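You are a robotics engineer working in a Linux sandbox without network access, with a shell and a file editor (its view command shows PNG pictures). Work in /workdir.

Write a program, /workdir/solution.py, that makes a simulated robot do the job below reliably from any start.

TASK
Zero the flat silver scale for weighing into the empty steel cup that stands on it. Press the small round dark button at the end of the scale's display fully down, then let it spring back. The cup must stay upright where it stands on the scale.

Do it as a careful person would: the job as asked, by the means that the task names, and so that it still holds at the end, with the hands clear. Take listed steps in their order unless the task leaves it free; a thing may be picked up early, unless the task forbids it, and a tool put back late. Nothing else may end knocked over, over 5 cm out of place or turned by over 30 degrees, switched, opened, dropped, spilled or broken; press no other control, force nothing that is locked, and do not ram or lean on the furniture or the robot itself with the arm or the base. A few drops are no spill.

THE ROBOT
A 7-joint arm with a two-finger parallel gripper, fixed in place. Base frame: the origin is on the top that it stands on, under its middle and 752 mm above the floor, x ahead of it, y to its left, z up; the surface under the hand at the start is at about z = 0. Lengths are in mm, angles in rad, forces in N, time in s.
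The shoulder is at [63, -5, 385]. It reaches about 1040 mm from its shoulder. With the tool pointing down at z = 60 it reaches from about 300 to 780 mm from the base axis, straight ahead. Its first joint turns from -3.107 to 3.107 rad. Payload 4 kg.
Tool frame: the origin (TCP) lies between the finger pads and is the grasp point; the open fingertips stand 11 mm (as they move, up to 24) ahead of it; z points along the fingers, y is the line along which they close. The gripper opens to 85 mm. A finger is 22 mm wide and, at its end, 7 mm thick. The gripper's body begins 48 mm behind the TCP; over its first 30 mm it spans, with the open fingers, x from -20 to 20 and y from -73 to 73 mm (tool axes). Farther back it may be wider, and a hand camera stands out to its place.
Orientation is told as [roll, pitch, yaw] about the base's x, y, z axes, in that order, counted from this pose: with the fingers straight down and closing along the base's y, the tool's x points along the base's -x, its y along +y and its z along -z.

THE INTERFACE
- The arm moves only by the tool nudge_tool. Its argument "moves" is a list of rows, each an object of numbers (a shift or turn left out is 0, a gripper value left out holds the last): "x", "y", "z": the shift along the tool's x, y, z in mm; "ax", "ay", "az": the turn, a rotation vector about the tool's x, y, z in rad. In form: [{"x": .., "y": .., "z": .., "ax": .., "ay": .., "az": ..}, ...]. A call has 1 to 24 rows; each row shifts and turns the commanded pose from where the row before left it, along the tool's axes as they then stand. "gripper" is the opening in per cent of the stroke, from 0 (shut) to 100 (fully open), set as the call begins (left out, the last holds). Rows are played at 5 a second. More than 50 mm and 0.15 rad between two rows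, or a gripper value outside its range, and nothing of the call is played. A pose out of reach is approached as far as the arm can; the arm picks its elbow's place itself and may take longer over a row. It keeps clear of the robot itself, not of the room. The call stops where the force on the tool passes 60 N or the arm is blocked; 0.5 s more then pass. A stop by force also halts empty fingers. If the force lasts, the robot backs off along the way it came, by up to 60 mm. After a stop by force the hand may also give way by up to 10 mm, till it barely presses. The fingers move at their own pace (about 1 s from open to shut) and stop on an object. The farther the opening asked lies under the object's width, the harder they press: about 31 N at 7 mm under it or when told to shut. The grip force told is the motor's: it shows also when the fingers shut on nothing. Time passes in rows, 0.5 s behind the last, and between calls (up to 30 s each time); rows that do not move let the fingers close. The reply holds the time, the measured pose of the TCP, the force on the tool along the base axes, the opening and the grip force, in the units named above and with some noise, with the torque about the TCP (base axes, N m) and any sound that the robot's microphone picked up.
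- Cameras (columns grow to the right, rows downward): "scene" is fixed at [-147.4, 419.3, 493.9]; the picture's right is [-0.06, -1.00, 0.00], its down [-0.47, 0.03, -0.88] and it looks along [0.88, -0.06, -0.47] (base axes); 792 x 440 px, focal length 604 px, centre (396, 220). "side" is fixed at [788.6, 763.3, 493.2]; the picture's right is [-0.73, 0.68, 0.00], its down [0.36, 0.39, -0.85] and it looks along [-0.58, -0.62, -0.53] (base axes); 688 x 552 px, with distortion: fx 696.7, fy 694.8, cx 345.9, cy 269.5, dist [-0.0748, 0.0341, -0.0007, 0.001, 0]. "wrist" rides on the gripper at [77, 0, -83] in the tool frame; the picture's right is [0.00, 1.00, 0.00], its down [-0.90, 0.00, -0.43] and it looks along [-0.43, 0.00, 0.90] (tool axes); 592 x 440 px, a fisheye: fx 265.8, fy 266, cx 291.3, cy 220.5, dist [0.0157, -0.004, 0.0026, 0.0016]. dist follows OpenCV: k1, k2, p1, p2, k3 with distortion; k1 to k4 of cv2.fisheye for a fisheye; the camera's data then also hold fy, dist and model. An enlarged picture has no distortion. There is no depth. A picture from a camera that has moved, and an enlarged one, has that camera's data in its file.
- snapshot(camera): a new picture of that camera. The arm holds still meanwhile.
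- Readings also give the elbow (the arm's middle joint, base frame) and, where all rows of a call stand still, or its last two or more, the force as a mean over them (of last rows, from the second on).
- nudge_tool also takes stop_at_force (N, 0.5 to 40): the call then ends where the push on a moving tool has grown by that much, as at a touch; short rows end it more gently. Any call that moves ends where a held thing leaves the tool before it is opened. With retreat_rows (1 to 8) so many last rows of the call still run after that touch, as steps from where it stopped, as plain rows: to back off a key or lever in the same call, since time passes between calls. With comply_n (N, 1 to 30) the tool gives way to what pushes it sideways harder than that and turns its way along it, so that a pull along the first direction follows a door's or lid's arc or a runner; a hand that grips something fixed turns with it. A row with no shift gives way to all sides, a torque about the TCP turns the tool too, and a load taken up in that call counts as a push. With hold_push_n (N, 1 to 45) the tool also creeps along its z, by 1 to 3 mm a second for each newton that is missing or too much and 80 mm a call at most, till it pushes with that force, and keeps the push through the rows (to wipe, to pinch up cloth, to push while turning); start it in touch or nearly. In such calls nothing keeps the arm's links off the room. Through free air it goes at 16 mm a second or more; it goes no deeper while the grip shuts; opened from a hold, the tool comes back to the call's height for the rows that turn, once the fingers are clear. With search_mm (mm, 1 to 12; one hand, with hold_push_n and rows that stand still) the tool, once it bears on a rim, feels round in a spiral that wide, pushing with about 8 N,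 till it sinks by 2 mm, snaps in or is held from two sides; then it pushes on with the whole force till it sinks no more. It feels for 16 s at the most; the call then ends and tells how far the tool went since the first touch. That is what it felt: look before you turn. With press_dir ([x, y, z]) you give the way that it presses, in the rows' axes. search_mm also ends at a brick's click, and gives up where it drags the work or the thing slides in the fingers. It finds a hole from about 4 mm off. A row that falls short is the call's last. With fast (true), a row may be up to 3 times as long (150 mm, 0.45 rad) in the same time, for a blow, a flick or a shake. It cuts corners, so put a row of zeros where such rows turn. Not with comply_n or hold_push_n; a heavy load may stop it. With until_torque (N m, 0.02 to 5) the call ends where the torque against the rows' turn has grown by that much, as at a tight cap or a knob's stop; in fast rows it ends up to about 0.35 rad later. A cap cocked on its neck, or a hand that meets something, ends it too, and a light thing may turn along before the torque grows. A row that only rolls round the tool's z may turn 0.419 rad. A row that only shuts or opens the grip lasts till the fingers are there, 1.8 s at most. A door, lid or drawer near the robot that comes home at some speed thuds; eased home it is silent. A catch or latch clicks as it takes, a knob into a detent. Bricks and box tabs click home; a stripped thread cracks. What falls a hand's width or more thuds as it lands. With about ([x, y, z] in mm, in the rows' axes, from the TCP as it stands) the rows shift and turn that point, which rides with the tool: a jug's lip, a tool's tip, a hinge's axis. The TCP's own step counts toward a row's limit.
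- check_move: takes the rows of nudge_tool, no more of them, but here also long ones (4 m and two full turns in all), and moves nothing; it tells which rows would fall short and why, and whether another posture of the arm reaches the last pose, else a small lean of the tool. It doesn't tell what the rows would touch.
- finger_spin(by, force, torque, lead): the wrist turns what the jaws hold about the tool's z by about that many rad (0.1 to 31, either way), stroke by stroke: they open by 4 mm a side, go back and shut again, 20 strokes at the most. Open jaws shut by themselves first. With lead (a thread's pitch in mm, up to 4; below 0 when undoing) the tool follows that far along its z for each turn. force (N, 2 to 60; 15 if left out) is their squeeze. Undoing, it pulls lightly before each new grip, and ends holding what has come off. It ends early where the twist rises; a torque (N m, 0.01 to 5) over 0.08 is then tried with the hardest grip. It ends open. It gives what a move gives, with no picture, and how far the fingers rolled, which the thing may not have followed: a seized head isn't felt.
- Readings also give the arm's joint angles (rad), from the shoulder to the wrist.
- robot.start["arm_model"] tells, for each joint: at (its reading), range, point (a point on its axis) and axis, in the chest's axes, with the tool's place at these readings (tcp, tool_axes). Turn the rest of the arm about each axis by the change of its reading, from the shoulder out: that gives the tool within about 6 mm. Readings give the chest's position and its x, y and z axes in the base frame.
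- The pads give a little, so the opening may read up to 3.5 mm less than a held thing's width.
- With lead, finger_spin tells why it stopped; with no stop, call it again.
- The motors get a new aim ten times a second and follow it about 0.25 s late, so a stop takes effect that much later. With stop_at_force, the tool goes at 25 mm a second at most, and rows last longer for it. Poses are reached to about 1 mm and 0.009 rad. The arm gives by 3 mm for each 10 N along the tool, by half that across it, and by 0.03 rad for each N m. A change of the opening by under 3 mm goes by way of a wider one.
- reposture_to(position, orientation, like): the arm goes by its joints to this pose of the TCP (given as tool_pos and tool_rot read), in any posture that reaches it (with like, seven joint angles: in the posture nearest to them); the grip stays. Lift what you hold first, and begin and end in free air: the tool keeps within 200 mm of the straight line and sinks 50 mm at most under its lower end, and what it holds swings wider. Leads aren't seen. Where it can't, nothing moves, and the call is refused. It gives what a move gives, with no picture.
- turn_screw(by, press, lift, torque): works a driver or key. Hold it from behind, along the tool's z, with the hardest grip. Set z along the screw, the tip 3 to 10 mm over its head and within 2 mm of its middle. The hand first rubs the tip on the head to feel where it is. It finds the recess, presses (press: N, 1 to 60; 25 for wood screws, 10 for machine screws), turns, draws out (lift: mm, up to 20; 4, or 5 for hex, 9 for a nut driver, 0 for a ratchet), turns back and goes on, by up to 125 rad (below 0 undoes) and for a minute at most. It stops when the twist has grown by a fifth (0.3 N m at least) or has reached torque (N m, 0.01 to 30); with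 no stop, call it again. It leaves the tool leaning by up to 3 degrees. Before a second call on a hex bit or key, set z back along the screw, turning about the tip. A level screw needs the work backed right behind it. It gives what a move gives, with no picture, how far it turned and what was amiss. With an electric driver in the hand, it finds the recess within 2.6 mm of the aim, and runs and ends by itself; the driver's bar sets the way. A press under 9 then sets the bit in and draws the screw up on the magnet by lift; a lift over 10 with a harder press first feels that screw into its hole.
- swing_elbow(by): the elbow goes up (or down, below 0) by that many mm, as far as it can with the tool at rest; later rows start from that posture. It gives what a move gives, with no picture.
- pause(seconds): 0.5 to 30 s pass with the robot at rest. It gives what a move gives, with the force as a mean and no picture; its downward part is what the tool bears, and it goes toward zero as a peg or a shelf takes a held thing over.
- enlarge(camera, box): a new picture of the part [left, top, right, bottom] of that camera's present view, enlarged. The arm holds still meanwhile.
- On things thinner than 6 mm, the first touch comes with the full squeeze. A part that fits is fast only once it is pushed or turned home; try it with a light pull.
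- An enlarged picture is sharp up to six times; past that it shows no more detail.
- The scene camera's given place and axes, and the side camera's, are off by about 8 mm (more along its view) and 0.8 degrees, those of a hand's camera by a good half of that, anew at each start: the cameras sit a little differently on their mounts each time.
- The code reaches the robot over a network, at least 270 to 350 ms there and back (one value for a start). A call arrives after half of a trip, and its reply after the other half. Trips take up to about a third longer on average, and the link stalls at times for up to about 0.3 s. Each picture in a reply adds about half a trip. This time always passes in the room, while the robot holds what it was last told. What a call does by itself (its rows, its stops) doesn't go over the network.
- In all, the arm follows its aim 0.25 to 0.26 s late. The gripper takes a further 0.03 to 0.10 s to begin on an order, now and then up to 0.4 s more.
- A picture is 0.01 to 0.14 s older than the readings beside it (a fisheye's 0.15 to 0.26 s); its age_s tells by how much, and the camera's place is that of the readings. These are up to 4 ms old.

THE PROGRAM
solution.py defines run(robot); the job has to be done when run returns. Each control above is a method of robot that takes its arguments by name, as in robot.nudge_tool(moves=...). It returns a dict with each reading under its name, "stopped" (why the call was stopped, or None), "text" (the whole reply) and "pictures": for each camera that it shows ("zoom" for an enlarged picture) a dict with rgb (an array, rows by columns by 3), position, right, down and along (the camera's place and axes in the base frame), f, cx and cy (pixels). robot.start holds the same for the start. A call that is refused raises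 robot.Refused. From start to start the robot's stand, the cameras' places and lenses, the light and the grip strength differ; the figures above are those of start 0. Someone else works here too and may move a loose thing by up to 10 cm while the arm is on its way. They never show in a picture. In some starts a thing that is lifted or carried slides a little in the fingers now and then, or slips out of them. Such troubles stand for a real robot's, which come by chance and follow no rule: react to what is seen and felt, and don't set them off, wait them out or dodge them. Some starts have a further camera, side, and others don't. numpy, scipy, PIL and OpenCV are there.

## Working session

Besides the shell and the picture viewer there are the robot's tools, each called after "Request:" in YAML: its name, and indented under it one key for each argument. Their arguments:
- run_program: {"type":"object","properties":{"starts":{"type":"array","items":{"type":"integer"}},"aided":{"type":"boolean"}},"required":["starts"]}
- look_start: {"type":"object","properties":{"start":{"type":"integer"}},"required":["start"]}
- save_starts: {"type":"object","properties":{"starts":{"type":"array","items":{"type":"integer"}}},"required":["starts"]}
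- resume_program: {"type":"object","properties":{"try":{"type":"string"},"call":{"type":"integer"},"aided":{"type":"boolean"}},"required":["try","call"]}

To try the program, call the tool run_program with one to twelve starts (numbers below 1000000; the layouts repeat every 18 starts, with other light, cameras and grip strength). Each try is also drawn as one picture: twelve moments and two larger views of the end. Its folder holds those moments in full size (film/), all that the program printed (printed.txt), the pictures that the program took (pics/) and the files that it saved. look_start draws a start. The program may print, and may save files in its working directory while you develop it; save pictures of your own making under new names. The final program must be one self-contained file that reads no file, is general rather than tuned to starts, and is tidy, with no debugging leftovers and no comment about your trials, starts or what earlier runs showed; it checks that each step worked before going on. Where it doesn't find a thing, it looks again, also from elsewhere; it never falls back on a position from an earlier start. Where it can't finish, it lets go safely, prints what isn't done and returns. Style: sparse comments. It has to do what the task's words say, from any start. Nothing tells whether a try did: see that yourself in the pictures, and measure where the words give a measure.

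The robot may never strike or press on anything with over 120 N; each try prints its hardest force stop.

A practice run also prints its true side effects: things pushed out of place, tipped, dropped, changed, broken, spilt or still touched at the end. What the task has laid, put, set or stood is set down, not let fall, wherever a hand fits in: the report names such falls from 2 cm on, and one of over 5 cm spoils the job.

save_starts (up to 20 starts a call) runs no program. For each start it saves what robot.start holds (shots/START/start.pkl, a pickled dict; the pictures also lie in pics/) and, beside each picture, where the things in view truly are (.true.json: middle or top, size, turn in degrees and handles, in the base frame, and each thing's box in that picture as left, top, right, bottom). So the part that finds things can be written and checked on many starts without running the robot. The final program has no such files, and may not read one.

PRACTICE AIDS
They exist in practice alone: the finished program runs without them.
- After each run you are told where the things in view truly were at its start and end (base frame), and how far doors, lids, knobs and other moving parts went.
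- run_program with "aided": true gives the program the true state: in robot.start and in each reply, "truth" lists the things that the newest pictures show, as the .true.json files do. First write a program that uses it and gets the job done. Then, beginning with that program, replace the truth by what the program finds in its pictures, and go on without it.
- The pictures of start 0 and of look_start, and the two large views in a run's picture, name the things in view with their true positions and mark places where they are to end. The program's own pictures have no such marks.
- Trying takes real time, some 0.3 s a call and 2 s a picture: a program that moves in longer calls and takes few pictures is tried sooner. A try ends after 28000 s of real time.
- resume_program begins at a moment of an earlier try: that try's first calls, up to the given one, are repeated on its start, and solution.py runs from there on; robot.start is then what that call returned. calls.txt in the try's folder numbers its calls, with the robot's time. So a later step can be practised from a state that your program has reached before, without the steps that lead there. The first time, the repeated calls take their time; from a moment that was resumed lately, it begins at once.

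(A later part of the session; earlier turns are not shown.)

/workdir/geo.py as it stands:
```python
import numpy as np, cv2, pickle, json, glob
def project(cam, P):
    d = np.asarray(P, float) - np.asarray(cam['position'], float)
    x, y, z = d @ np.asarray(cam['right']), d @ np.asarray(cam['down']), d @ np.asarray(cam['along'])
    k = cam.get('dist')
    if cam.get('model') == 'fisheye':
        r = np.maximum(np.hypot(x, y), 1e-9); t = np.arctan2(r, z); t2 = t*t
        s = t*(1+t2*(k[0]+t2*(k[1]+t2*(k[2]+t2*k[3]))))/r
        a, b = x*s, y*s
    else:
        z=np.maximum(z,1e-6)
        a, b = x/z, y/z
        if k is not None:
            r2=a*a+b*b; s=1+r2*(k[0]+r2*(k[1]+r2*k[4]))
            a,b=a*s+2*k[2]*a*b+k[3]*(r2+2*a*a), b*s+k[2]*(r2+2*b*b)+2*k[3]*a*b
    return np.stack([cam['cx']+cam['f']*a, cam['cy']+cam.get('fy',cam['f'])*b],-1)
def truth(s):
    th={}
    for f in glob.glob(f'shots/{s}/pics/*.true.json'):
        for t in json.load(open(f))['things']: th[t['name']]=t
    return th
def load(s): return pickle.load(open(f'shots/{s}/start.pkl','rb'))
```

```bash
cd /workdir/runs/002_start0; ls . pics; grep -v -E '^(\{|t:|tool_|contact_|torque|width|finger|joint|elbow|chest|snapshot|enlarge)' printed.txt | cut -c1-150
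```

```text
.:
calls.txt
film
film.png
log.pkl
pics
printed.txt
solution.py

pics:
000_scene.json
000_scene.png
000_side.json
000_side.png
000_wrist.json
000_wrist.png
003_wrist.json
003_wrist.png
004_zoom.json
004_zoom.png
007_wrist.json
007_wrist.png
008_zoom.json
008_zoom.png
010_wrist.json
010_wrist.png
011_zoom.json
011_zoom.png
014_wrist.json
014_wrist.png
015_zoom.json
015_zoom.png
017_wrist.json
017_wrist.png
018_zoom.json
018_zoom.png
021_wrist.json
021_wrist.png
022_zoom.json
022_zoom.png
024_wrist.json
024_wrist.png
025_zoom.json
025_zoom.png
058_wrist.json
058_wrist.png
059_zoom.json
059_zoom.png
061_wrist.json
061_wrist.png
062_zoom.json
062_zoom.png
064_wrist.json
064_wrist.png
065_zoom.json
065_zoom.png
068_wrist.json
068_wrist.png
069_zoom.json
069_zoom.png
nudge_tool 1.5 [459.8, 320.0, 321.0] [0.0, 0.0, 0.0] [0.6, -0.3, 0.2] [-0.04, -0.01, 0.02] 85.2 None [] [0.496, 0.569, -0.297, 1.388, 0.169, 1.21, 2.3
nudge_tool 4.3 [432.2, 485.9, 298.2] [-0.004, -0.002, -1.087] [0.0, 0.1, -0.5] [0.04, -0.02, 0.03] 85.2 None [] [0.908, 0.813, -0.017, 0.97, 0.014, 1.
3.27 times; it has an f, cx and cy of its own
nudge_tool 6.7 [436.0, 486.7, 198.7] [0.0, 0.002, -1.086] [-0.1, 0.2, -0.1] [0.04, -0.01, 0.02] 85.2 None [] [0.895, 0.908, -0.031, 1.112, 0.026, 1.12
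3.35 times; it has an f, cx and cy of its own
nudge_tool 9.6 [435.4, 485.0, 202.2] [0.006, 0.0, -0.477] [-0.7, 0.3, 0.3] [0.02, 0.0, 0.01] 85.2 None [] [0.838, 0.904, -0.155, 1.119, 0.134, 1.124, 
3.34 times; it has an f, cx and cy of its own
nudge_tool 13.5 [435.6, 487.2, 199.6] [-0.002, -0.005, -1.688] [0.5, -0.6, -0.8] [0.0, 0.0, 0.0] 85.2 None [] [0.963, 0.909, 0.112, 1.103, -0.094, 1.1
3.35 times; it has an f, cx and cy of its own
nudge_tool 16.4 [434.3, 485.9, 199.6] [0.003, 0.003, -1.082] [0.3, -0.3, 0.6] [0.03, 0.0, -0.01] 0.0 None [] [0.904, 0.901, -0.016, 1.124, 0.012, 1.11
3.35 times; it has an f, cx and cy of its own
nudge_tool 18.9 [435.5, 486.4, 100.0] [0.0, -0.003, -1.086] [0.4, 0.4, 0.1] [-0.02, 0.01, 0.0] 0.0 None [] [0.902, 1.042, -0.021, 1.171, 0.026, 0.932,
3.48 times; it has an f, cx and cy of its own
nudge_tool 21.1 [433.9, 486.0, 59.8] [0.0, -0.003, -1.084] [-0.2, -0.1, -0.5] [0.02, 0.02, -0.02] 0.0 None [] [0.904, 1.105, -0.024, 1.178, 0.033, 0.8
3.40 times; it has an f, cx and cy of its own
nudge_tool 26.9 [435.2, 485.1, 43.6] [0.0, -0.003, -1.086] [0.8, -0.2, 1.4] [-0.01, 0.0, -0.01] 0.0 stopped in row 20: the force on the tool changed b
heard: click
stopped in row 20: the force on the tool changed by as much as was asked; the commanded pose now lies on the row's line, as far along as the tool got
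pause 28.2 [435.2, 485.1, 43.8] [0.0, -0.003, -1.084] [-0.2, -0.3, 2.0] [0.04, -0.02, 0.01] 0.0 None [] [0.901, 1.131, -0.026, 1.175, 0.035, 0.838, 1.
mean force: [-0.49, 0.16, 1.03]
nudge_tool 29.8 [435.3, 484.2, 46.0] [0.0, -0.003, -1.084] [0.6, -0.2, -0.2] [0.02, 0.02, -0.03] 0.0 None [] [0.899, 1.126, -0.026, 1.18, 0.035, 0.838
mean force: [0.1, -0.17, 0.21]
nudge_tool 31.4 [435.2, 484.2, 45.9] [0.0, -0.003, -1.084] [-0.1, 0.7, 0.7] [-0.02, 0.0, 0.02] 0.0 None [] [0.899, 1.126, -0.026, 1.18, 0.035, 0.838, 
    [-0.0] chest axes: [[1.0, 0.0, 0.0], [0.0, 1.0, 0.0], [0.0, 0.0, 1.0]]
nudge_tool 33.0 [435.3, 484.3, 44.6] [0.0, -0.003, -1.084] [-0.1, 0.4, 0.3] [0.0, 0.01, 0.03] 0.0 None [] [0.899, 1.129, -0.026, 1.176, 0.037, 0.838, 
    [-0.0] chest axes: [[1.0, 0.0, 0.0], [0.0, 1.0, 0.0], [0.0, 0.0, 1.0]]
nudge_tool 34.7 [435.4, 484.4, 44.7] [0.0, -0.003, -1.084] [-0.4, 0.2, 0.0] [-0.01, -0.01, 0.03] 0.0 None [] [0.899, 1.129, -0.026, 1.176, 0.037, 0.83
    [-0.0] chest axes: [[1.0, 0.0, 0.0], [0.0, 1.0, 0.0], [0.0, 0.0, 1.0]]
nudge_tool 36.3 [435.5, 484.5, 44.1] [0.0, -0.003, -1.084] [0.5, -0.9, 1.4] [0.01, 0.0, 0.0] 0.0 None [] [0.899, 1.129, -0.026, 1.176, 0.037, 0.836, 1
    [0.3] chest axes: [[1.0, 0.0, 0.0], [0.0, 1.0, 0.0], [0.0, 0.0, 1.0]]
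nudge_tool 38.0 [435.5, 484.4, 44.1] [0.0, -0.004, -1.086] [0.4, 1.1, 1.5] [0.02, -0.03, 0.0] 0.0 None [] [0.899, 1.131, -0.026, 1.176, 0.037, 0.836, 
    [0.4] chest axes: [[1.0, 0.0, 0.0], [0.0, 1.0, 0.0], [0.0, 0.0, 1.0]]
nudge_tool 39.5 [434.5, 485.6, 43.3] [0.0, -0.004, -1.084] [0.5, -1.5, 1.9] [-0.02, -0.04, 0.0] 0.0 None [] [0.901, 1.133, -0.026, 1.175, 0.037, 0.836
    [1.1] heard: click
nudge_tool 41.2 [434.5, 485.6, 42.9] [0.0, -0.004, -1.084] [0.0, -0.7, 1.8] [0.02, 0.04, -0.01] 0.0 None [] [0.901, 1.133, -0.026, 1.175, 0.037, 0.836
    [1.4] chest axes: [[1.0, 0.0, 0.0], [0.0, 1.0, 0.0], [0.0, 0.0, 1.0]]
nudge_tool 42.8 [434.4, 485.7, 42.5] [0.0, -0.004, -1.084] [-1.1, 0.3, 2.1] [0.02, 0.03, 0.02] 0.0 None [] [0.901, 1.133, -0.026, 1.175, 0.037, 0.834,
    [1.7] chest axes: [[1.0, 0.0, 0.0], [0.0, 1.0, 0.0], [0.0, 0.0, 1.0]]
nudge_tool 44.4 [434.4, 485.7, 42.3] [0.0, -0.004, -1.084] [0.0, 0.5, 2.0] [0.01, 0.03, -0.01] 0.0 None [] [0.901, 1.133, -0.026, 1.175, 0.037, 0.834,
    [1.9] chest axes: [[1.0, 0.0, 0.0], [0.0, 1.0, 0.0], [0.0, 0.0, 1.0]]
nudge_tool 46.0 [434.4, 485.7, 42.2] [0.0, -0.004, -1.084] [-0.9, -0.8, 4.1] [0.03, 0.01, -0.01] 0.0 None [] [0.901, 1.134, -0.026, 1.175, 0.037, 0.83
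    [2.0] chest axes: [[1.0, 0.0, 0.0001], [0.0, 1.0, 0.0001], [-0.0001, -0.0001, 1.0]]
nudge_tool 47.7 [434.5, 485.8, 42.2] [-0.002, -0.004, -1.084] [-2.1, -0.7, 3.6] [-0.01, 0.02, 0.01] 0.0 None [] [0.899, 1.134, -0.028, 1.171, 0.037, 0
    [2.0] chest axes: [[1.0, 0.0, 0.0001], [0.0, 1.0, 0.0001], [-0.0001, -0.0001, 1.0]]
nudge_tool 49.2 [434.5, 485.8, 42.1] [-0.002, -0.004, -1.084] [-2.8, -2.6, 7.4] [-0.05, 0.11, 0.04] 0.0 None [] [0.899, 1.136, -0.028, 1.171, 0.037, 0
    [2.0] chest axes: [[1.0, 0.0, 0.0001], [0.0, 1.0, 0.0001], [-0.0001, -0.0001, 1.0]]
nudge_tool 50.9 [434.5, 485.8, 42.1] [-0.002, -0.004, -1.084] [-3.1, -2.1, 6.0] [-0.02, 0.08, 0.02] 0.0 None [] [0.899, 1.136, -0.028, 1.171, 0.037, 0
    [2.0] chest axes: [[1.0, 0.0, 0.0001], [0.0, 1.0, 0.0001], [-0.0001, -0.0001, 1.0]]
nudge_tool 52.5 [434.5, 485.8, 42.1] [0.0, -0.002, -1.084] [-2.9, -0.4, 5.8] [0.0, 0.07, 0.02] 0.0 None [] [0.899, 1.134, -0.028, 1.175, 0.037, 0.834,
    [2.0] chest axes: [[1.0, 0.0, 0.0001], [0.0, 1.0, 0.0001], [-0.0001, -0.0001, 1.0]]
nudge_tool 54.1 [434.5, 485.8, 42.1] [0.0, -0.002, -1.084] [-3.2, -1.4, 7.8] [0.02, 0.05, 0.0] 0.0 None [] [0.899, 1.134, -0.028, 1.175, 0.037, 0.834,
    [2.0] chest axes: [[1.0, 0.0, 0.0001], [0.0, 1.0, 0.0001], [-0.0001, -0.0001, 1.0]]
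nudge_tool 55.7 [434.6, 485.8, 42.1] [-0.002, -0.004, -1.084] [-3.6, -1.9, 8.1] [0.01, 0.1, 0.0] 0.0 None [] [0.899, 1.136, -0.028, 1.171, 0.037, 0.84
    [2.0] chest axes: [[1.0, 0.0, 0.0001], [0.0, 1.0, 0.0001], [-0.0001, -0.0001, 1.0]]
nudge_tool 57.3 [434.6, 485.9, 42.0] [-0.002, -0.004, -1.084] [-3.9, -2.8, 10.1] [-0.07, 0.06, 0.0] 0.0 None [] [0.899, 1.136, -0.028, 1.169, 0.037, 0
    [2.0] chest axes: [[1.0, 0.0, 0.0001], [0.0, 1.0, 0.0002], [-0.0001, -0.0002, 1.0]]
nudge_tool 58.9 [434.6, 485.9, 42.0] [0.0, -0.002, -1.084] [-3.4, -2.2, 10.6] [-0.07, 0.04, 0.01] 0.0 None [] [0.899, 1.134, -0.028, 1.173, 0.037, 0.8
    [2.0] chest axes: [[1.0, 0.0, 0.0002], [0.0, 1.0, 0.0002], [-0.0002, -0.0002, 1.0]]
nudge_tool 60.5 [434.7, 485.9, 42.0] [-0.002, -0.004, -1.084] [-4.1, -3.9, 12.3] [-0.1, 0.12, 0.01] 0.0 None [] [0.899, 1.136, -0.028, 1.169, 0.037, 0
    [2.0] chest axes: [[1.0, 0.0, 0.0002], [0.0, 1.0, 0.0002], [-0.0002, -0.0002, 1.0]]
nudge_tool 62.2 [434.7, 485.9, 42.0] [0.001, -0.002, -1.084] [-1.8, -1.5, 10.4] [-0.01, 0.06, -0.04] 0.0 None [] [0.899, 1.134, -0.028, 1.175, 0.037, 
    [2.0] chest axes: [[1.0, 0.0, 0.0002], [0.0, 1.0, 0.0002], [-0.0002, -0.0002, 1.0]]
nudge_tool 63.8 [434.7, 485.9, 42.0] [0.001, -0.002, -1.084] [-3.0, -2.9, 12.0] [-0.03, 0.08, 0.01] 0.0 None [] [0.899, 1.134, -0.028, 1.175, 0.037, 0
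    [2.0] chest axes: [[1.0, 0.0, 0.0002], [0.0, 1.0, 0.0002], [-0.0002, -0.0002, 1.0]]
nudge_tool 65.4 [434.7, 485.9, 42.0] [0.001, -0.002, -1.084] [-2.8, -2.3, 11.8] [-0.02, 0.04, 0.01] 0.0 None [] [0.899, 1.134, -0.028, 1.175, 0.037, 0
    [2.0] chest axes: [[1.0, 0.0, 0.0002], [0.0, 1.0, 0.0002], [-0.0002, -0.0002, 1.0]]
3.33 times; it has an f, cx and cy of its own
nudge_tool 67.3 [434.4, 485.1, 52.7] [0.0, -0.004, -1.084] [-0.4, -1.2, -0.1] [0.03, 0.0, 0.0] 0.0 None [] [0.899, 1.115, -0.03, 1.18, 0.04, 0.848, 1.
3.38 times; it has an f, cx and cy of its own
nudge_tool 69.8 [436.4, 484.9, 200.4] [-0.002, 0.009, -1.086] [-0.7, 0.2, -0.5] [0.02, -0.02, -0.01] 0.0 None [] [0.874, 0.904, -0.065, 1.115, 0.045, 
3.35 times; it has an f, cx and cy of its own
pause 73.5 [436.2, 485.3, 199.9] [-0.004, 0.009, -1.084] [-0.1, 0.6, 0.0] [-0.05, -0.01, 0.01] 0.0 None [] [0.876, 0.906, -0.063, 1.114, 0.045, 1.122,
3.35 times; it has an f, cx and cy of its own
```

View /workdir/runs/002_start0/film.png

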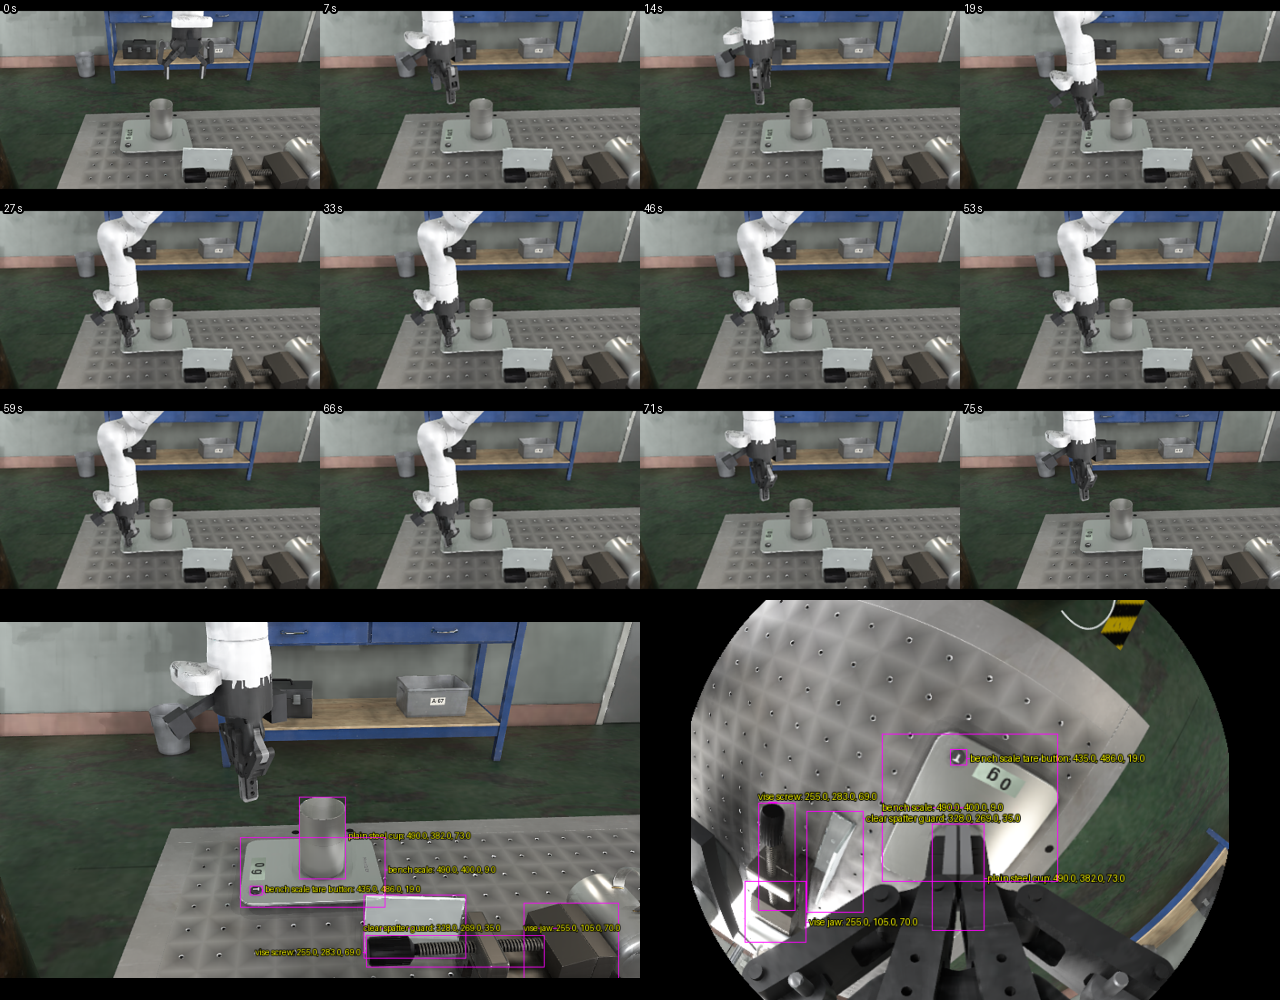

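```bash
cd /workdir; python3 - <<'E'
import cv2,numpy as np
n=['003_wrist','004_zoom','007_wrist','008_zoom','021_wrist','022_zoom','024_wrist','025_zoom','058_wrist','059_zoom','062_zoom','065_zoom']
ims=[]
for k in n:
    im=cv2.imread(f'runs/002_start0/pics/{k}.png'); c=np.zeros((592,592,3),np.uint8); c[:im.shape[0],:im.shape[1]]=im
    c=cv2.resize(c,(480,480),interpolation=cv2.INTER_AREA); cv2.putText(c,k,(5,20),0,0.6,(0,255,255),2); ims.append(c)
cv2.imwrite('v/m.png',np.vstack([np.hstack(ims[i:i+4]) for i in range(0,12,4)]))
E
cat runs/002_start0/calls.txt | cut -c1-160 | head -30; python3 - <<'E'
import pickle
L=pickle.load(open('/workdir/runs/002_start0/log.pkl','rb'))
for r in L:
    if 'click' in r['text']: print({k:v for k,v in r.items() if k not in('pictures','truth')}); break
print({k:v for k,v in L[3].items() if k not in('pictures','truth')})
E
```

```text
1 1.5 s nudge_tool
2 4.3 s nudge_tool
3 4.5 s snapshot
4 5.0 s enlarge
5 6.7 s nudge_tool
6 7.0 s snapshot
7 7.4 s enlarge
8 9.6 s nudge_tool
9 9.9 s snapshot
10 10.4 s enlarge
11 13.5 s nudge_tool
12 13.8 s snapshot
13 14.3 s enlarge
14 16.4 s nudge_tool
15 16.8 s snapshot
16 17.3 s enlarge
17 18.9 s nudge_tool
18 19.2 s snapshot
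19 19.6 s enlarge
20 21.1 s nudge_tool
21 21.5 s snapshot
22 22.0 s enlarge
23 26.9 s nudge_tool
24 28.2 s pause
25 29.8 s nudge_tool
26 31.4 s nudge_tool
27 33.0 s nudge_tool
28 34.7 s nudge_tool
29 36.3 s nudge_tool
30 38.0 s nudge_tool
{'stopped': "stopped in row 20: the force on the tool changed by as much as was asked; the commanded pose now lies on the row's line, as far along as the tool got", 'text': "t: 26.9\ntool_pos: [435.2, 485.1, 43.6]\ntool_rot: [0.0, -0.003, -1.086]\ncontact_force: [0.8, -0.2, 1.4]\ntorque: [-0.01, 0.0, -0.01]\nwidth: 0.0\nfinger_force: 21.3\njoint angles: [0.901, 1.131, -0.026, 1.175, 0.035, 0.836, 1.122]\nelbow: [300.5, 294.1, 563.3]\njoints allow a turn about the tool's z of: [4.887, -2.443]\nchest position: [-0.0, 0.1, 384.8]\nchest axes: [[1.0, 0.0, 0.0], [0.0, 1.0, 0.0], [0.0, 0.0, 1.0]]\nheard: click\nstopped in row 20: the force on the tool changed by as much as was asked; the commanded pose now lies on the row's line, as far along as the tool got", 't': 26.9, 'tool_pos': [435.2, 485.1, 43.6], 'tool_rot': [0.0, -0.003, -1.086], 'contact_force': [0.8, -0.2, 1.4], 'torque': [-0.01, 0.0, -0.01], 'width': 0.0, 'finger_force': 21.3, 'joint angles': [0.901, 1.131, -0.026, 1.175, 0.035, 0.836, 1.122], 'elbow': [300.5, 294.1, 563.3], "joints allow a turn about the tool's z of": [4.887, -2.443], 'chest position': [-0.0, 0.1, 384.8], 'chest axes': [[1.0, 0.0, 0.0], [0.0, 1.0, 0.0], [0.0, 0.0, 1.0]], 'heard': 'click', 'stopped in row 20': "the force on the tool changed by as much as was asked; the commanded pose now lies on the row's line, as far along as the tool got"}
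{'stopped': None, 'text': 'taken', 'taken': ''}
```

View /workdir/v/m.png

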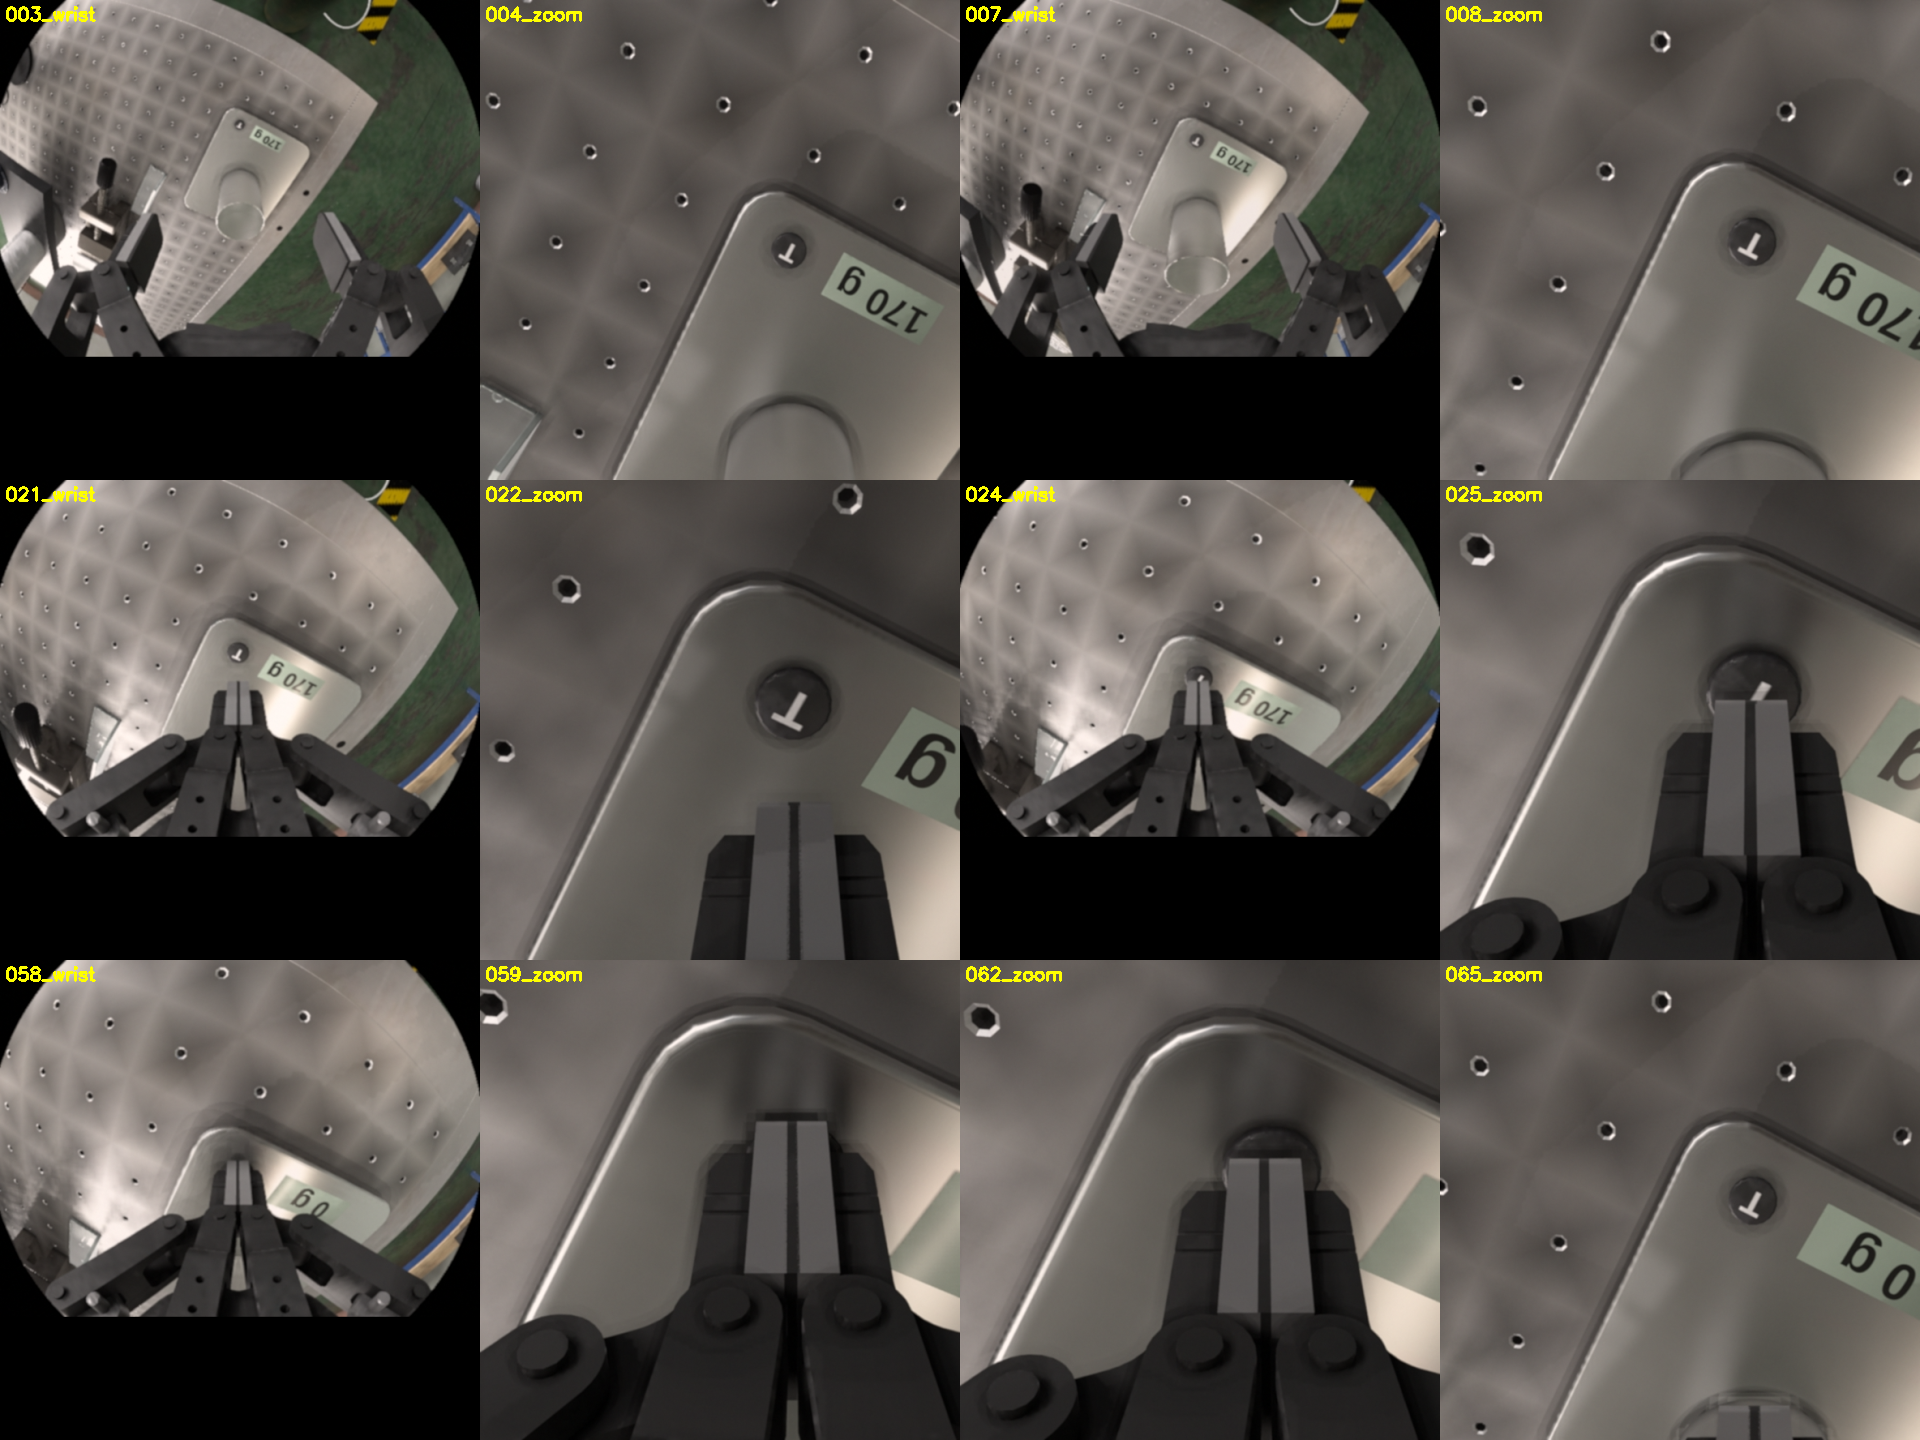

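Request:
save_starts:
  starts: [18,19,20,21,22,23,24,25,26,27,28,29,30,31,32,33,34,35,36,37]

```text
shots/18: start.pkl, pics/000_scene.true.json, pics/000_wrist.true.json, pics/000_side.true.json
shots/19: start.pkl, pics/000_scene.true.json, pics/000_wrist.true.json, pics/000_side.true.json
shots/20: start.pkl, pics/000_scene.true.json, pics/000_wrist.true.json, pics/000_side.true.json
shots/21: start.pkl, pics/000_scene.true.json, pics/000_wrist.true.json, pics/000_side.true.json
shots/22: start.pkl, pics/000_scene.true.json, pics/000_wrist.true.json, pics/000_side.true.json
shots/23: start.pkl, pics/000_scene.true.json, pics/000_wrist.true.json, pics/000_side.true.json
shots/24: start.pkl, pics/000_scene.true.json, pics/000_wrist.true.json, pics/000_side.true.json
shots/25: start.pkl, pics/000_scene.true.json, pics/000_wrist.true.json, pics/000_side.true.json
shots/26: start.pkl, pics/000_scene.true.json, pics/000_wrist.true.json, pics/000_side.true.json
shots/27: start.pkl, pics/000_scene.true.json, pics/000_wrist.true.json, pics/000_side.true.json
shots/28: start.pkl, pics/000_scene.true.json, pics/000_wrist.true.json, pics/000_side.true.json
shots/29: start.pkl, pics/000_scene.true.json, pics/000_wrist.true.json, pics/000_side.true.json
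shots/30: start.pkl, pics/000_scene.true.json, pics/000_wrist.true.json, pics/000_side.true.json
shots/31: start.pkl, pics/000_scene.true.json, pics/000_wrist.true.json, pics/000_side.true.json
shots/32: start.pkl, pics/000_scene.true.json, pics/000_wrist.true.json, pics/000_side.true.json
shots/33: start.pkl, pics/000_scene.true.json, pics/000_wrist.true.json, pics/000_side.true.json
shots/34: start.pkl, pics/000_scene.true.json, pics/000_wrist.true.json, pics/000_side.true.json
shots/35: start.pkl, pics/000_scene.true.json, pics/000_wrist.true.json, pics/000_side.true.json
shots/36: start.pkl, pics/000_scene.true.json, pics/000_wrist.true.json, pics/000_side.true.json
shots/37: start.pkl, pics/000_scene.true.json, pics/000_wrist.true.json, pics/000_side.true.json
```

Request:
save_starts:
  starts: [38,39,40,41,42,43,44,45,46,47,48,49,50,51,52,53,54,55,56,57]

```text
shots/38: start.pkl, pics/000_scene.true.json, pics/000_wrist.true.json, pics/000_side.true.json
shots/39: start.pkl, pics/000_scene.true.json, pics/000_wrist.true.json, pics/000_side.true.json
shots/40: start.pkl, pics/000_scene.true.json, pics/000_wrist.true.json, pics/000_side.true.json
shots/41: start.pkl, pics/000_scene.true.json, pics/000_wrist.true.json, pics/000_side.true.json
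shots/42: start.pkl, pics/000_scene.true.json, pics/000_wrist.true.json, pics/000_side.true.json
shots/43: start.pkl, pics/000_scene.true.json, pics/000_wrist.true.json, pics/000_side.true.json
shots/44: start.pkl, pics/000_scene.true.json, pics/000_wrist.true.json, pics/000_side.true.json
shots/45: start.pkl, pics/000_scene.true.json, pics/000_wrist.true.json, pics/000_side.true.json
shots/46: start.pkl, pics/000_scene.true.json, pics/000_wrist.true.json, pics/000_side.true.json
shots/47: start.pkl, pics/000_scene.true.json, pics/000_wrist.true.json, pics/000_side.true.json
shots/48: start.pkl, pics/000_scene.true.json, pics/000_wrist.true.json, pics/000_side.true.json
shots/49: start.pkl, pics/000_scene.true.json, pics/000_wrist.true.json, pics/000_side.true.json
shots/50: start.pkl, pics/000_scene.true.json, pics/000_wrist.true.json, pics/000_side.true.json
shots/51: start.pkl, pics/000_scene.true.json, pics/000_wrist.true.json, pics/000_side.true.json
shots/52: start.pkl, pics/000_scene.true.json, pics/000_wrist.true.json, pics/000_side.true.json
shots/53: start.pkl, pics/000_scene.true.json, pics/000_wrist.true.json, pics/000_side.true.json
shots/54: start.pkl, pics/000_scene.true.json, pics/000_wrist.true.json, pics/000_side.true.json
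shots/55: start.pkl, pics/000_scene.true.json, pics/000_wrist.true.json, pics/000_side.true.json
shots/56: start.pkl, pics/000_scene.true.json, pics/000_wrist.true.json, pics/000_side.true.json
shots/57: start.pkl, pics/000_scene.true.json, pics/000_wrist.true.json, pics/000_side.true.json
```

Request:
save_starts:
  starts: [100058,200059,300060,400061,500062,600063,700064,800065,900066,1067,2068,3069,4070,5071,6072,7073,8074,9075,10076,11077]

```text
shots/100058: start.pkl, pics/000_scene.true.json, pics/000_wrist.true.json, pics/000_side.true.json
shots/200059: start.pkl, pics/000_scene.true.json, pics/000_wrist.true.json, pics/000_side.true.json
shots/300060: start.pkl, pics/000_scene.true.json, pics/000_wrist.true.json, pics/000_side.true.json
shots/400061: start.pkl, pics/000_scene.true.json, pics/000_wrist.true.json, pics/000_side.true.json
shots/500062: start.pkl, pics/000_scene.true.json, pics/000_wrist.true.json, pics/000_side.true.json
shots/600063: start.pkl, pics/000_scene.true.json, pics/000_wrist.true.json, pics/000_side.true.json
shots/700064: start.pkl, pics/000_scene.true.json, pics/000_wrist.true.json, pics/000_side.true.json
shots/800065: start.pkl, pics/000_scene.true.json, pics/000_wrist.true.json, pics/000_side.true.json
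shots/900066: start.pkl, pics/000_scene.true.json, pics/000_wrist.true.json, pics/000_side.true.json
shots/1067: start.pkl, pics/000_scene.true.json, pics/000_wrist.true.json, pics/000_side.true.json
shots/2068: start.pkl, pics/000_scene.true.json, pics/000_wrist.true.json, pics/000_side.true.json
shots/3069: start.pkl, pics/000_scene.true.json, pics/000_wrist.true.json, pics/000_side.true.json
shots/4070: start.pkl, pics/000_scene.true.json, pics/000_wrist.true.json, pics/000_side.true.json
shots/5071: start.pkl, pics/000_scene.true.json, pics/000_wrist.true.json, pics/000_side.true.json
shots/6072: start.pkl, pics/000_scene.true.json, pics/000_wrist.true.json, pics/000_side.true.json
shots/7073: start.pkl, pics/000_scene.true.json, pics/000_wrist.true.json, pics/000_side.true.json
shots/8074: start.pkl, pics/000_scene.true.json, pics/000_wrist.true.json, pics/000_side.true.json
shots/9075: start.pkl, pics/000_scene.true.json, pics/000_wrist.true.json, pics/000_side.true.json
shots/10076: start.pkl, pics/000_scene.true.json, pics/000_wrist.true.json, pics/000_side.true.json
shots/11077: start.pkl, pics/000_scene.true.json, pics/000_wrist.true.json, pics/000_side.true.json
```

```bash
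cd /workdir; cat > t2.py <<'E'
from geo import *
import os
for s in sorted(map(int,os.listdir('shots'))):
    if s<18: continue
    d=load(s); th=truth(s)
    print(s,s%18,d['tool_pos'],list(d['pictures']),round(d['pictures']['scene']['f']),d['pictures']['scene'].get('model'),d['pictures']['wrist']['f'],th.get('bench scale tare button',{}).get('centre'),th.get('plain steel cup',{}).get('centre'))
def pic(run,k):
    c=json.load(open(f'{run}/pics/{k}.json')); c['rgb']=cv2.imread(f'{run}/pics/{k}.png')[:,:,::-1].copy(); return c
ims=[]
for k in ('004_zoom','008_zoom','065_zoom','064_wrist'):
    c=pic('runs/002_start0',k)
    u,v=np.meshgrid(np.arange(-150,50,0.2),np.arange(40,-40,-0.2))
    P=np.array([435,486,19.])+u[...,None]*np.array([-1,0,0])+v[...,None]*np.array([0,-1,0])
    uv=project(c,P).astype(np.float32)
    im=cv2.remap(np.ascontiguousarray(c['rgb'][:,:,::-1]),uv[...,0],uv[...,1],cv2.INTER_CUBIC)
    for x in range(0,1000,50): cv2.line(im,(x,0),(x,8),(0,255,255))
    for y in range(0,400,50): cv2.line(im,(0,y),(8,y),(0,255,255))
    ims.append(im)
cv2.imwrite('v/m.png',np.vstack([np.hstack(ims[:2]),np.hstack(ims[2:])]))
E
python3 t2.py
```

```text
18 0 [12.7, 543.2, 212.3] ['scene', 'wrist', 'side'] 604 None 265.8 [435.0, 486.0, 19.0] [490.0, 382.0, 73.0]
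19 1 [317.8, 314.4, 256.9] ['scene', 'wrist', 'side'] 604 None 265.8 [70.0, 616.0, 19.0] [182.0, 581.0, 73.0]
20 2 [-245.8, 388.5, 231.8] ['scene', 'wrist', 'side'] 604 None 265.8 [35.0, 651.0, 19.0] [147.0, 617.0, 73.0]
21 3 [-1.8, 465.0, 273.9] ['scene', 'wrist', 'side'] 604 None 265.8 [435.0, 486.0, 19.0] [490.0, 382.0, 73.0]
22 4 [344.2, 272.7, 281.3] ['scene', 'wrist', 'side'] 604 None 265.8 [70.0, 616.0, 19.0] [182.0, 581.0, 73.0]
23 5 [-146.4, 472.8, 292.3] ['scene', 'wrist', 'side'] 604 None 265.8 [35.0, 651.0, 19.0] [147.0, 617.0, 73.0]
24 6 [411.7, 75.9, 298.0] ['scene', 'wrist', 'side'] 604 None 265.8 [435.0, 486.0, 19.0] [490.0, 382.0, 73.0]
25 7 [-10.0, 459.7, 255.9] ['scene', 'wrist', 'side'] 604 None 265.8 [70.0, 616.0, 19.0] [182.0, 581.0, 73.0]
26 8 [-295.1, 354.7, 238.6] ['scene', 'wrist', 'side'] 527 None 265.8 [35.0, 651.0, 19.0] [147.0, 617.0, 73.0]
27 9 [569.9, 149.5, 236.5] ['scene', 'wrist', 'side'] 604 None 265.8 [435.0, 486.0, 19.0] [490.0, 382.0, 73.0]
28 10 [151.7, 536.9, 247.2] ['scene', 'wrist', 'side'] 604 None 265.8 [70.0, 616.0, 19.0] [182.0, 581.0, 73.0]
29 11 [269.4, 446.7, 304.0] ['scene', 'wrist', 'side'] 604 None 265.8 [35.0, 651.0, 19.0] [147.0, 617.0, 73.0]
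30 12 [-280.3, 389.9, 248.4] ['scene', 'wrist', 'side'] 604 None 265.8 [70.0, 616.0, 19.0] [182.0, 581.0, 73.0]
31 13 [107.3, 430.5, 260.0] ['scene', 'wrist', 'side'] 604 None 265.8 [35.0, 651.0, 19.0] [147.0, 617.0, 73.0]
32 14 [-61.9, 417.7, 272.4] ['scene', 'wrist', 'side'] 604 None 265.8 [35.0, 651.0, 19.0] [147.0, 617.0, 73.0]
33 15 [-34.9, 465.2, 266.6] ['scene', 'wrist', 'side'] 604 None 265.8 [35.0, 651.0, 19.0] [147.0, 617.0, 73.0]
34 16 [-111.1, 446.2, 241.3] ['scene', 'wrist', 'side'] 604 None 265.8 [35.0, 651.0, 19.0] [147.0, 617.0, 73.0]
35 17 [151.1, 519.0, 219.1] ['scene', 'wrist', 'side'] 604 None 265.8 [35.0, 651.0, 19.0] [147.0, 617.0, 73.0]
36 0 [438.0, 129.1, 263.4] ['scene', 'wrist', 'side'] 604 None 265.8 [435.0, 486.0, 19.0] [490.0, 382.0, 73.0]
37 1 [-14.1, 459.5, 287.4] ['scene', 'wrist', 'side'] 604 None 265.8 [70.0, 616.0, 19.0] [182.0, 581.0, 73.0]
38 2 [141.3, 413.9, 217.6] ['scene', 'wrist', 'side'] 604 None 265.8 [35.0, 651.0, 19.0] [147.0, 617.0, 73.0]
39 3 [319.9, 414.2, 245.3] ['scene', 'wrist', 'side'] 604 None 265.8 [435.0, 486.0, 19.0] [490.0, 382.0, 73.0]
40 4 [87.6, 541.8, 255.5] ['scene', 'wrist', 'side'] 604 None 265.8 [70.0, 616.0, 19.0] [182.0, 581.0, 73.0]
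41 5 [197.7, 403.4, 275.1] ['scene', 'wrist', 'side'] 604 None 265.8 [35.0, 651.0, 19.0] [147.0, 617.0, 73.0]
42 6 [173.1, 515.1, 203.6] ['scene', 'wrist', 'side'] 604 None 265.8 [435.0, 486.0, 19.0] [490.0, 382.0, 73.0]
43 7 [161.9, 464.2, 299.3] ['scene', 'wrist', 'side'] 604 None 265.8 [70.0, 616.0, 19.0] [182.0, 581.0, 73.0]
44 8 [-117.4, 444.7, 260.7] ['scene', 'wrist', 'side'] 604 None 265.8 [35.0, 651.0, 19.0] [147.0, 617.0, 73.0]
45 9 [482.7, 271.9, 311.6] ['scene', 'wrist', 'side'] 604 None 265.8 [435.0, 486.0, 19.0] [490.0, 382.0, 73.0]
46 10 [269.0, 329.7, 308.7] ['scene', 'wrist', 'side'] 604 None 265.8 [70.0, 616.0, 19.0] [182.0, 581.0, 73.0]
47 11 [71.3, 491.9, 248.9] ['scene', 'wrist', 'side'] 604 None 265.8 [35.0, 651.0, 19.0] [147.0, 617.0, 73.0]
48 12 [97.7, 443.5, 215.8] ['scene', 'wrist', 'side'] 604 None 265.8 [70.0, 616.0, 19.0] [182.0, 581.0, 73.0]
49 13 [278.1, 444.0, 212.5] ['scene', 'wrist', 'side'] 604 None 265.8 [35.0, 651.0, 19.0] [147.0, 617.0, 73.0]
50 14 [-52.1, 446.3, 263.2] ['scene', 'wrist', 'side'] 604 None 265.8 [35.0, 651.0, 19.0] [147.0, 617.0, 73.0]
51 15 [269.7, 397.4, 223.0] ['scene', 'wrist', 'side'] 604 None 265.8 [35.0, 651.0, 19.0] [147.0, 617.0, 73.0]
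52 16 [-199.9, 414.2, 215.5] ['scene', 'wrist', 'side'] 604 None 265.8 [35.0, 651.0, 19.0] [147.0, 617.0, 73.0]
53 17 [-307.4, 342.1, 308.1] ['scene', 'wrist', 'side'] 526 None 265.8 [35.0, 651.0, 19.0] [147.0, 617.0, 73.0]
54 0 [396.3, 137.0, 290.1] ['scene', 'wrist', 'side'] 604 None 265.8 [435.0, 486.0, 19.0] [490.0, 382.0, 73.0]
55 1 [138.6, 509.2, 281.3] ['scene', 'wrist', 'side'] 604 None 265.8 [70.0, 616.0, 19.0] [182.0, 581.0, 73.0]
56 2 [127.5, 429.4, 237.0] ['scene', 'wrist', 'side'] 604 None 265.8 [35.0, 651.0, 19.0] [147.0, 617.0, 73.0]
57 3 [481.4, 98.9, 249.6] ['scene', 'wrist', 'side'] 604 None 265.8 [435.0, 486.0, 19.0] [490.0, 382.0, 73.0]
1067 5 [-255.4, 382.4, 253.7] ['scene', 'wrist', 'side'] 604 None 265.8 [35.0, 651.0, 19.0] [147.0, 617.0, 73.0]
2068 16 [207.8, 502.1, 299.8] ['scene', 'wrist', 'side'] 604 None 265.8 [35.0, 651.0, 19.0] [147.0, 617.0, 73.0]
3069 9 [460.3, 100.9, 302.3] ['scene', 'wrist', 'side'] 604 None 265.8 [435.0, 486.0, 19.0] [490.0, 382.0, 73.0]
4070 2 [-9.4, 440.6, 210.8] ['scene', 'wrist', 'side'] 604 None 265.8 [35.0, 651.0, 19.0] [147.0, 617.0, 73.0]
5071 13 [-161.0, 398.0, 231.5] ['scene', 'wrist', 'side'] 604 None 265.8 [35.0, 651.0, 19.0] [147.0, 617.0, 73.0]
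6072 6 [438.8, 320.6, 251.8] ['scene', 'wrist', 'side'] 604 None 265.8 [435.0, 486.0, 19.0] [490.0, 382.0, 73.0]
7073 17 [-153.0, 438.0, 221.3] ['scene', 'wrist', 'side'] 604 None 265.8 [35.0, 651.0, 19.0] [147.0, 617.0, 73.0]
8074 10 [84.0, 444.1, 248.1] ['scene', 'wrist', 'side'] 604 None 265.8 [70.0, 616.0, 19.0] [182.0, 581.0, 73.0]
9075 3 [356.2, 247.4, 292.0] ['scene', 'wrist', 'side'] 604 None 265.8 [435.0, 486.0, 19.0] [490.0, 382.0, 73.0]
10076 14 [-155.1, 388.6, 222.0] ['scene', 'wrist', 'side'] 594 None 265.8 [35.0, 651.0, 19.0] [147.0, 617.0, 73.0]
11077 7 [256.4, 425.5, 274.4] ['scene', 'wrist', 'side'] 604 None 265.8 [70.0, 616.0, 19.0] [182.0, 581.0, 73.0]
100058 14 [-130.6, 441.1, 254.4] ['scene', 'wrist', 'side'] 604 None 265.8 [35.0, 651.0, 19.0] [147.0, 617.0, 73.0]
200059 7 [-242.8, 370.6, 297.4] ['scene', 'wrist', 'side'] 604 None 265.8 [70.0, 616.0, 19.0] [182.0, 581.0, 73.0]
300060 0 [417.4, 310.8, 270.1] ['scene', 'wrist', 'side'] 604 None 265.8 [435.0, 486.0, 19.0] [490.0, 382.0, 73.0]
400061 11 [31.2, 542.6, 225.3] ['scene', 'wrist', 'side'] 604 None 265.8 [35.0, 651.0, 19.0] [147.0, 617.0, 73.0]
500062 4 [285.6, 443.6, 305.1] ['scene', 'wrist', 'side'] 604 None 265.8 [70.0, 616.0, 19.0] [182.0, 581.0, 73.0]
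600063 15 [-107.1, 447.2, 206.3] ['scene', 'wrist', 'side'] 604 None 265.8 [35.0, 651.0, 19.0] [147.0, 617.0, 73.0]
700064 8 [-114.3, 493.6, 206.6] ['scene', 'wrist', 'side'] 604 None 265.8 [35.0, 651.0, 19.0] [147.0, 617.0, 73.0]
800065 1 [-141.1, 413.7, 307.4] ['scene', 'wrist', 'side'] 604 None 265.8 [70.0, 616.0, 19.0] [182.0, 581.0, 73.0]
900066 12 [125.1, 528.6, 247.2] ['scene', 'wrist', 'side'] 604 None 265.8 [70.0, 616.0, 19.0] [182.0, 581.0, 73.0]
```

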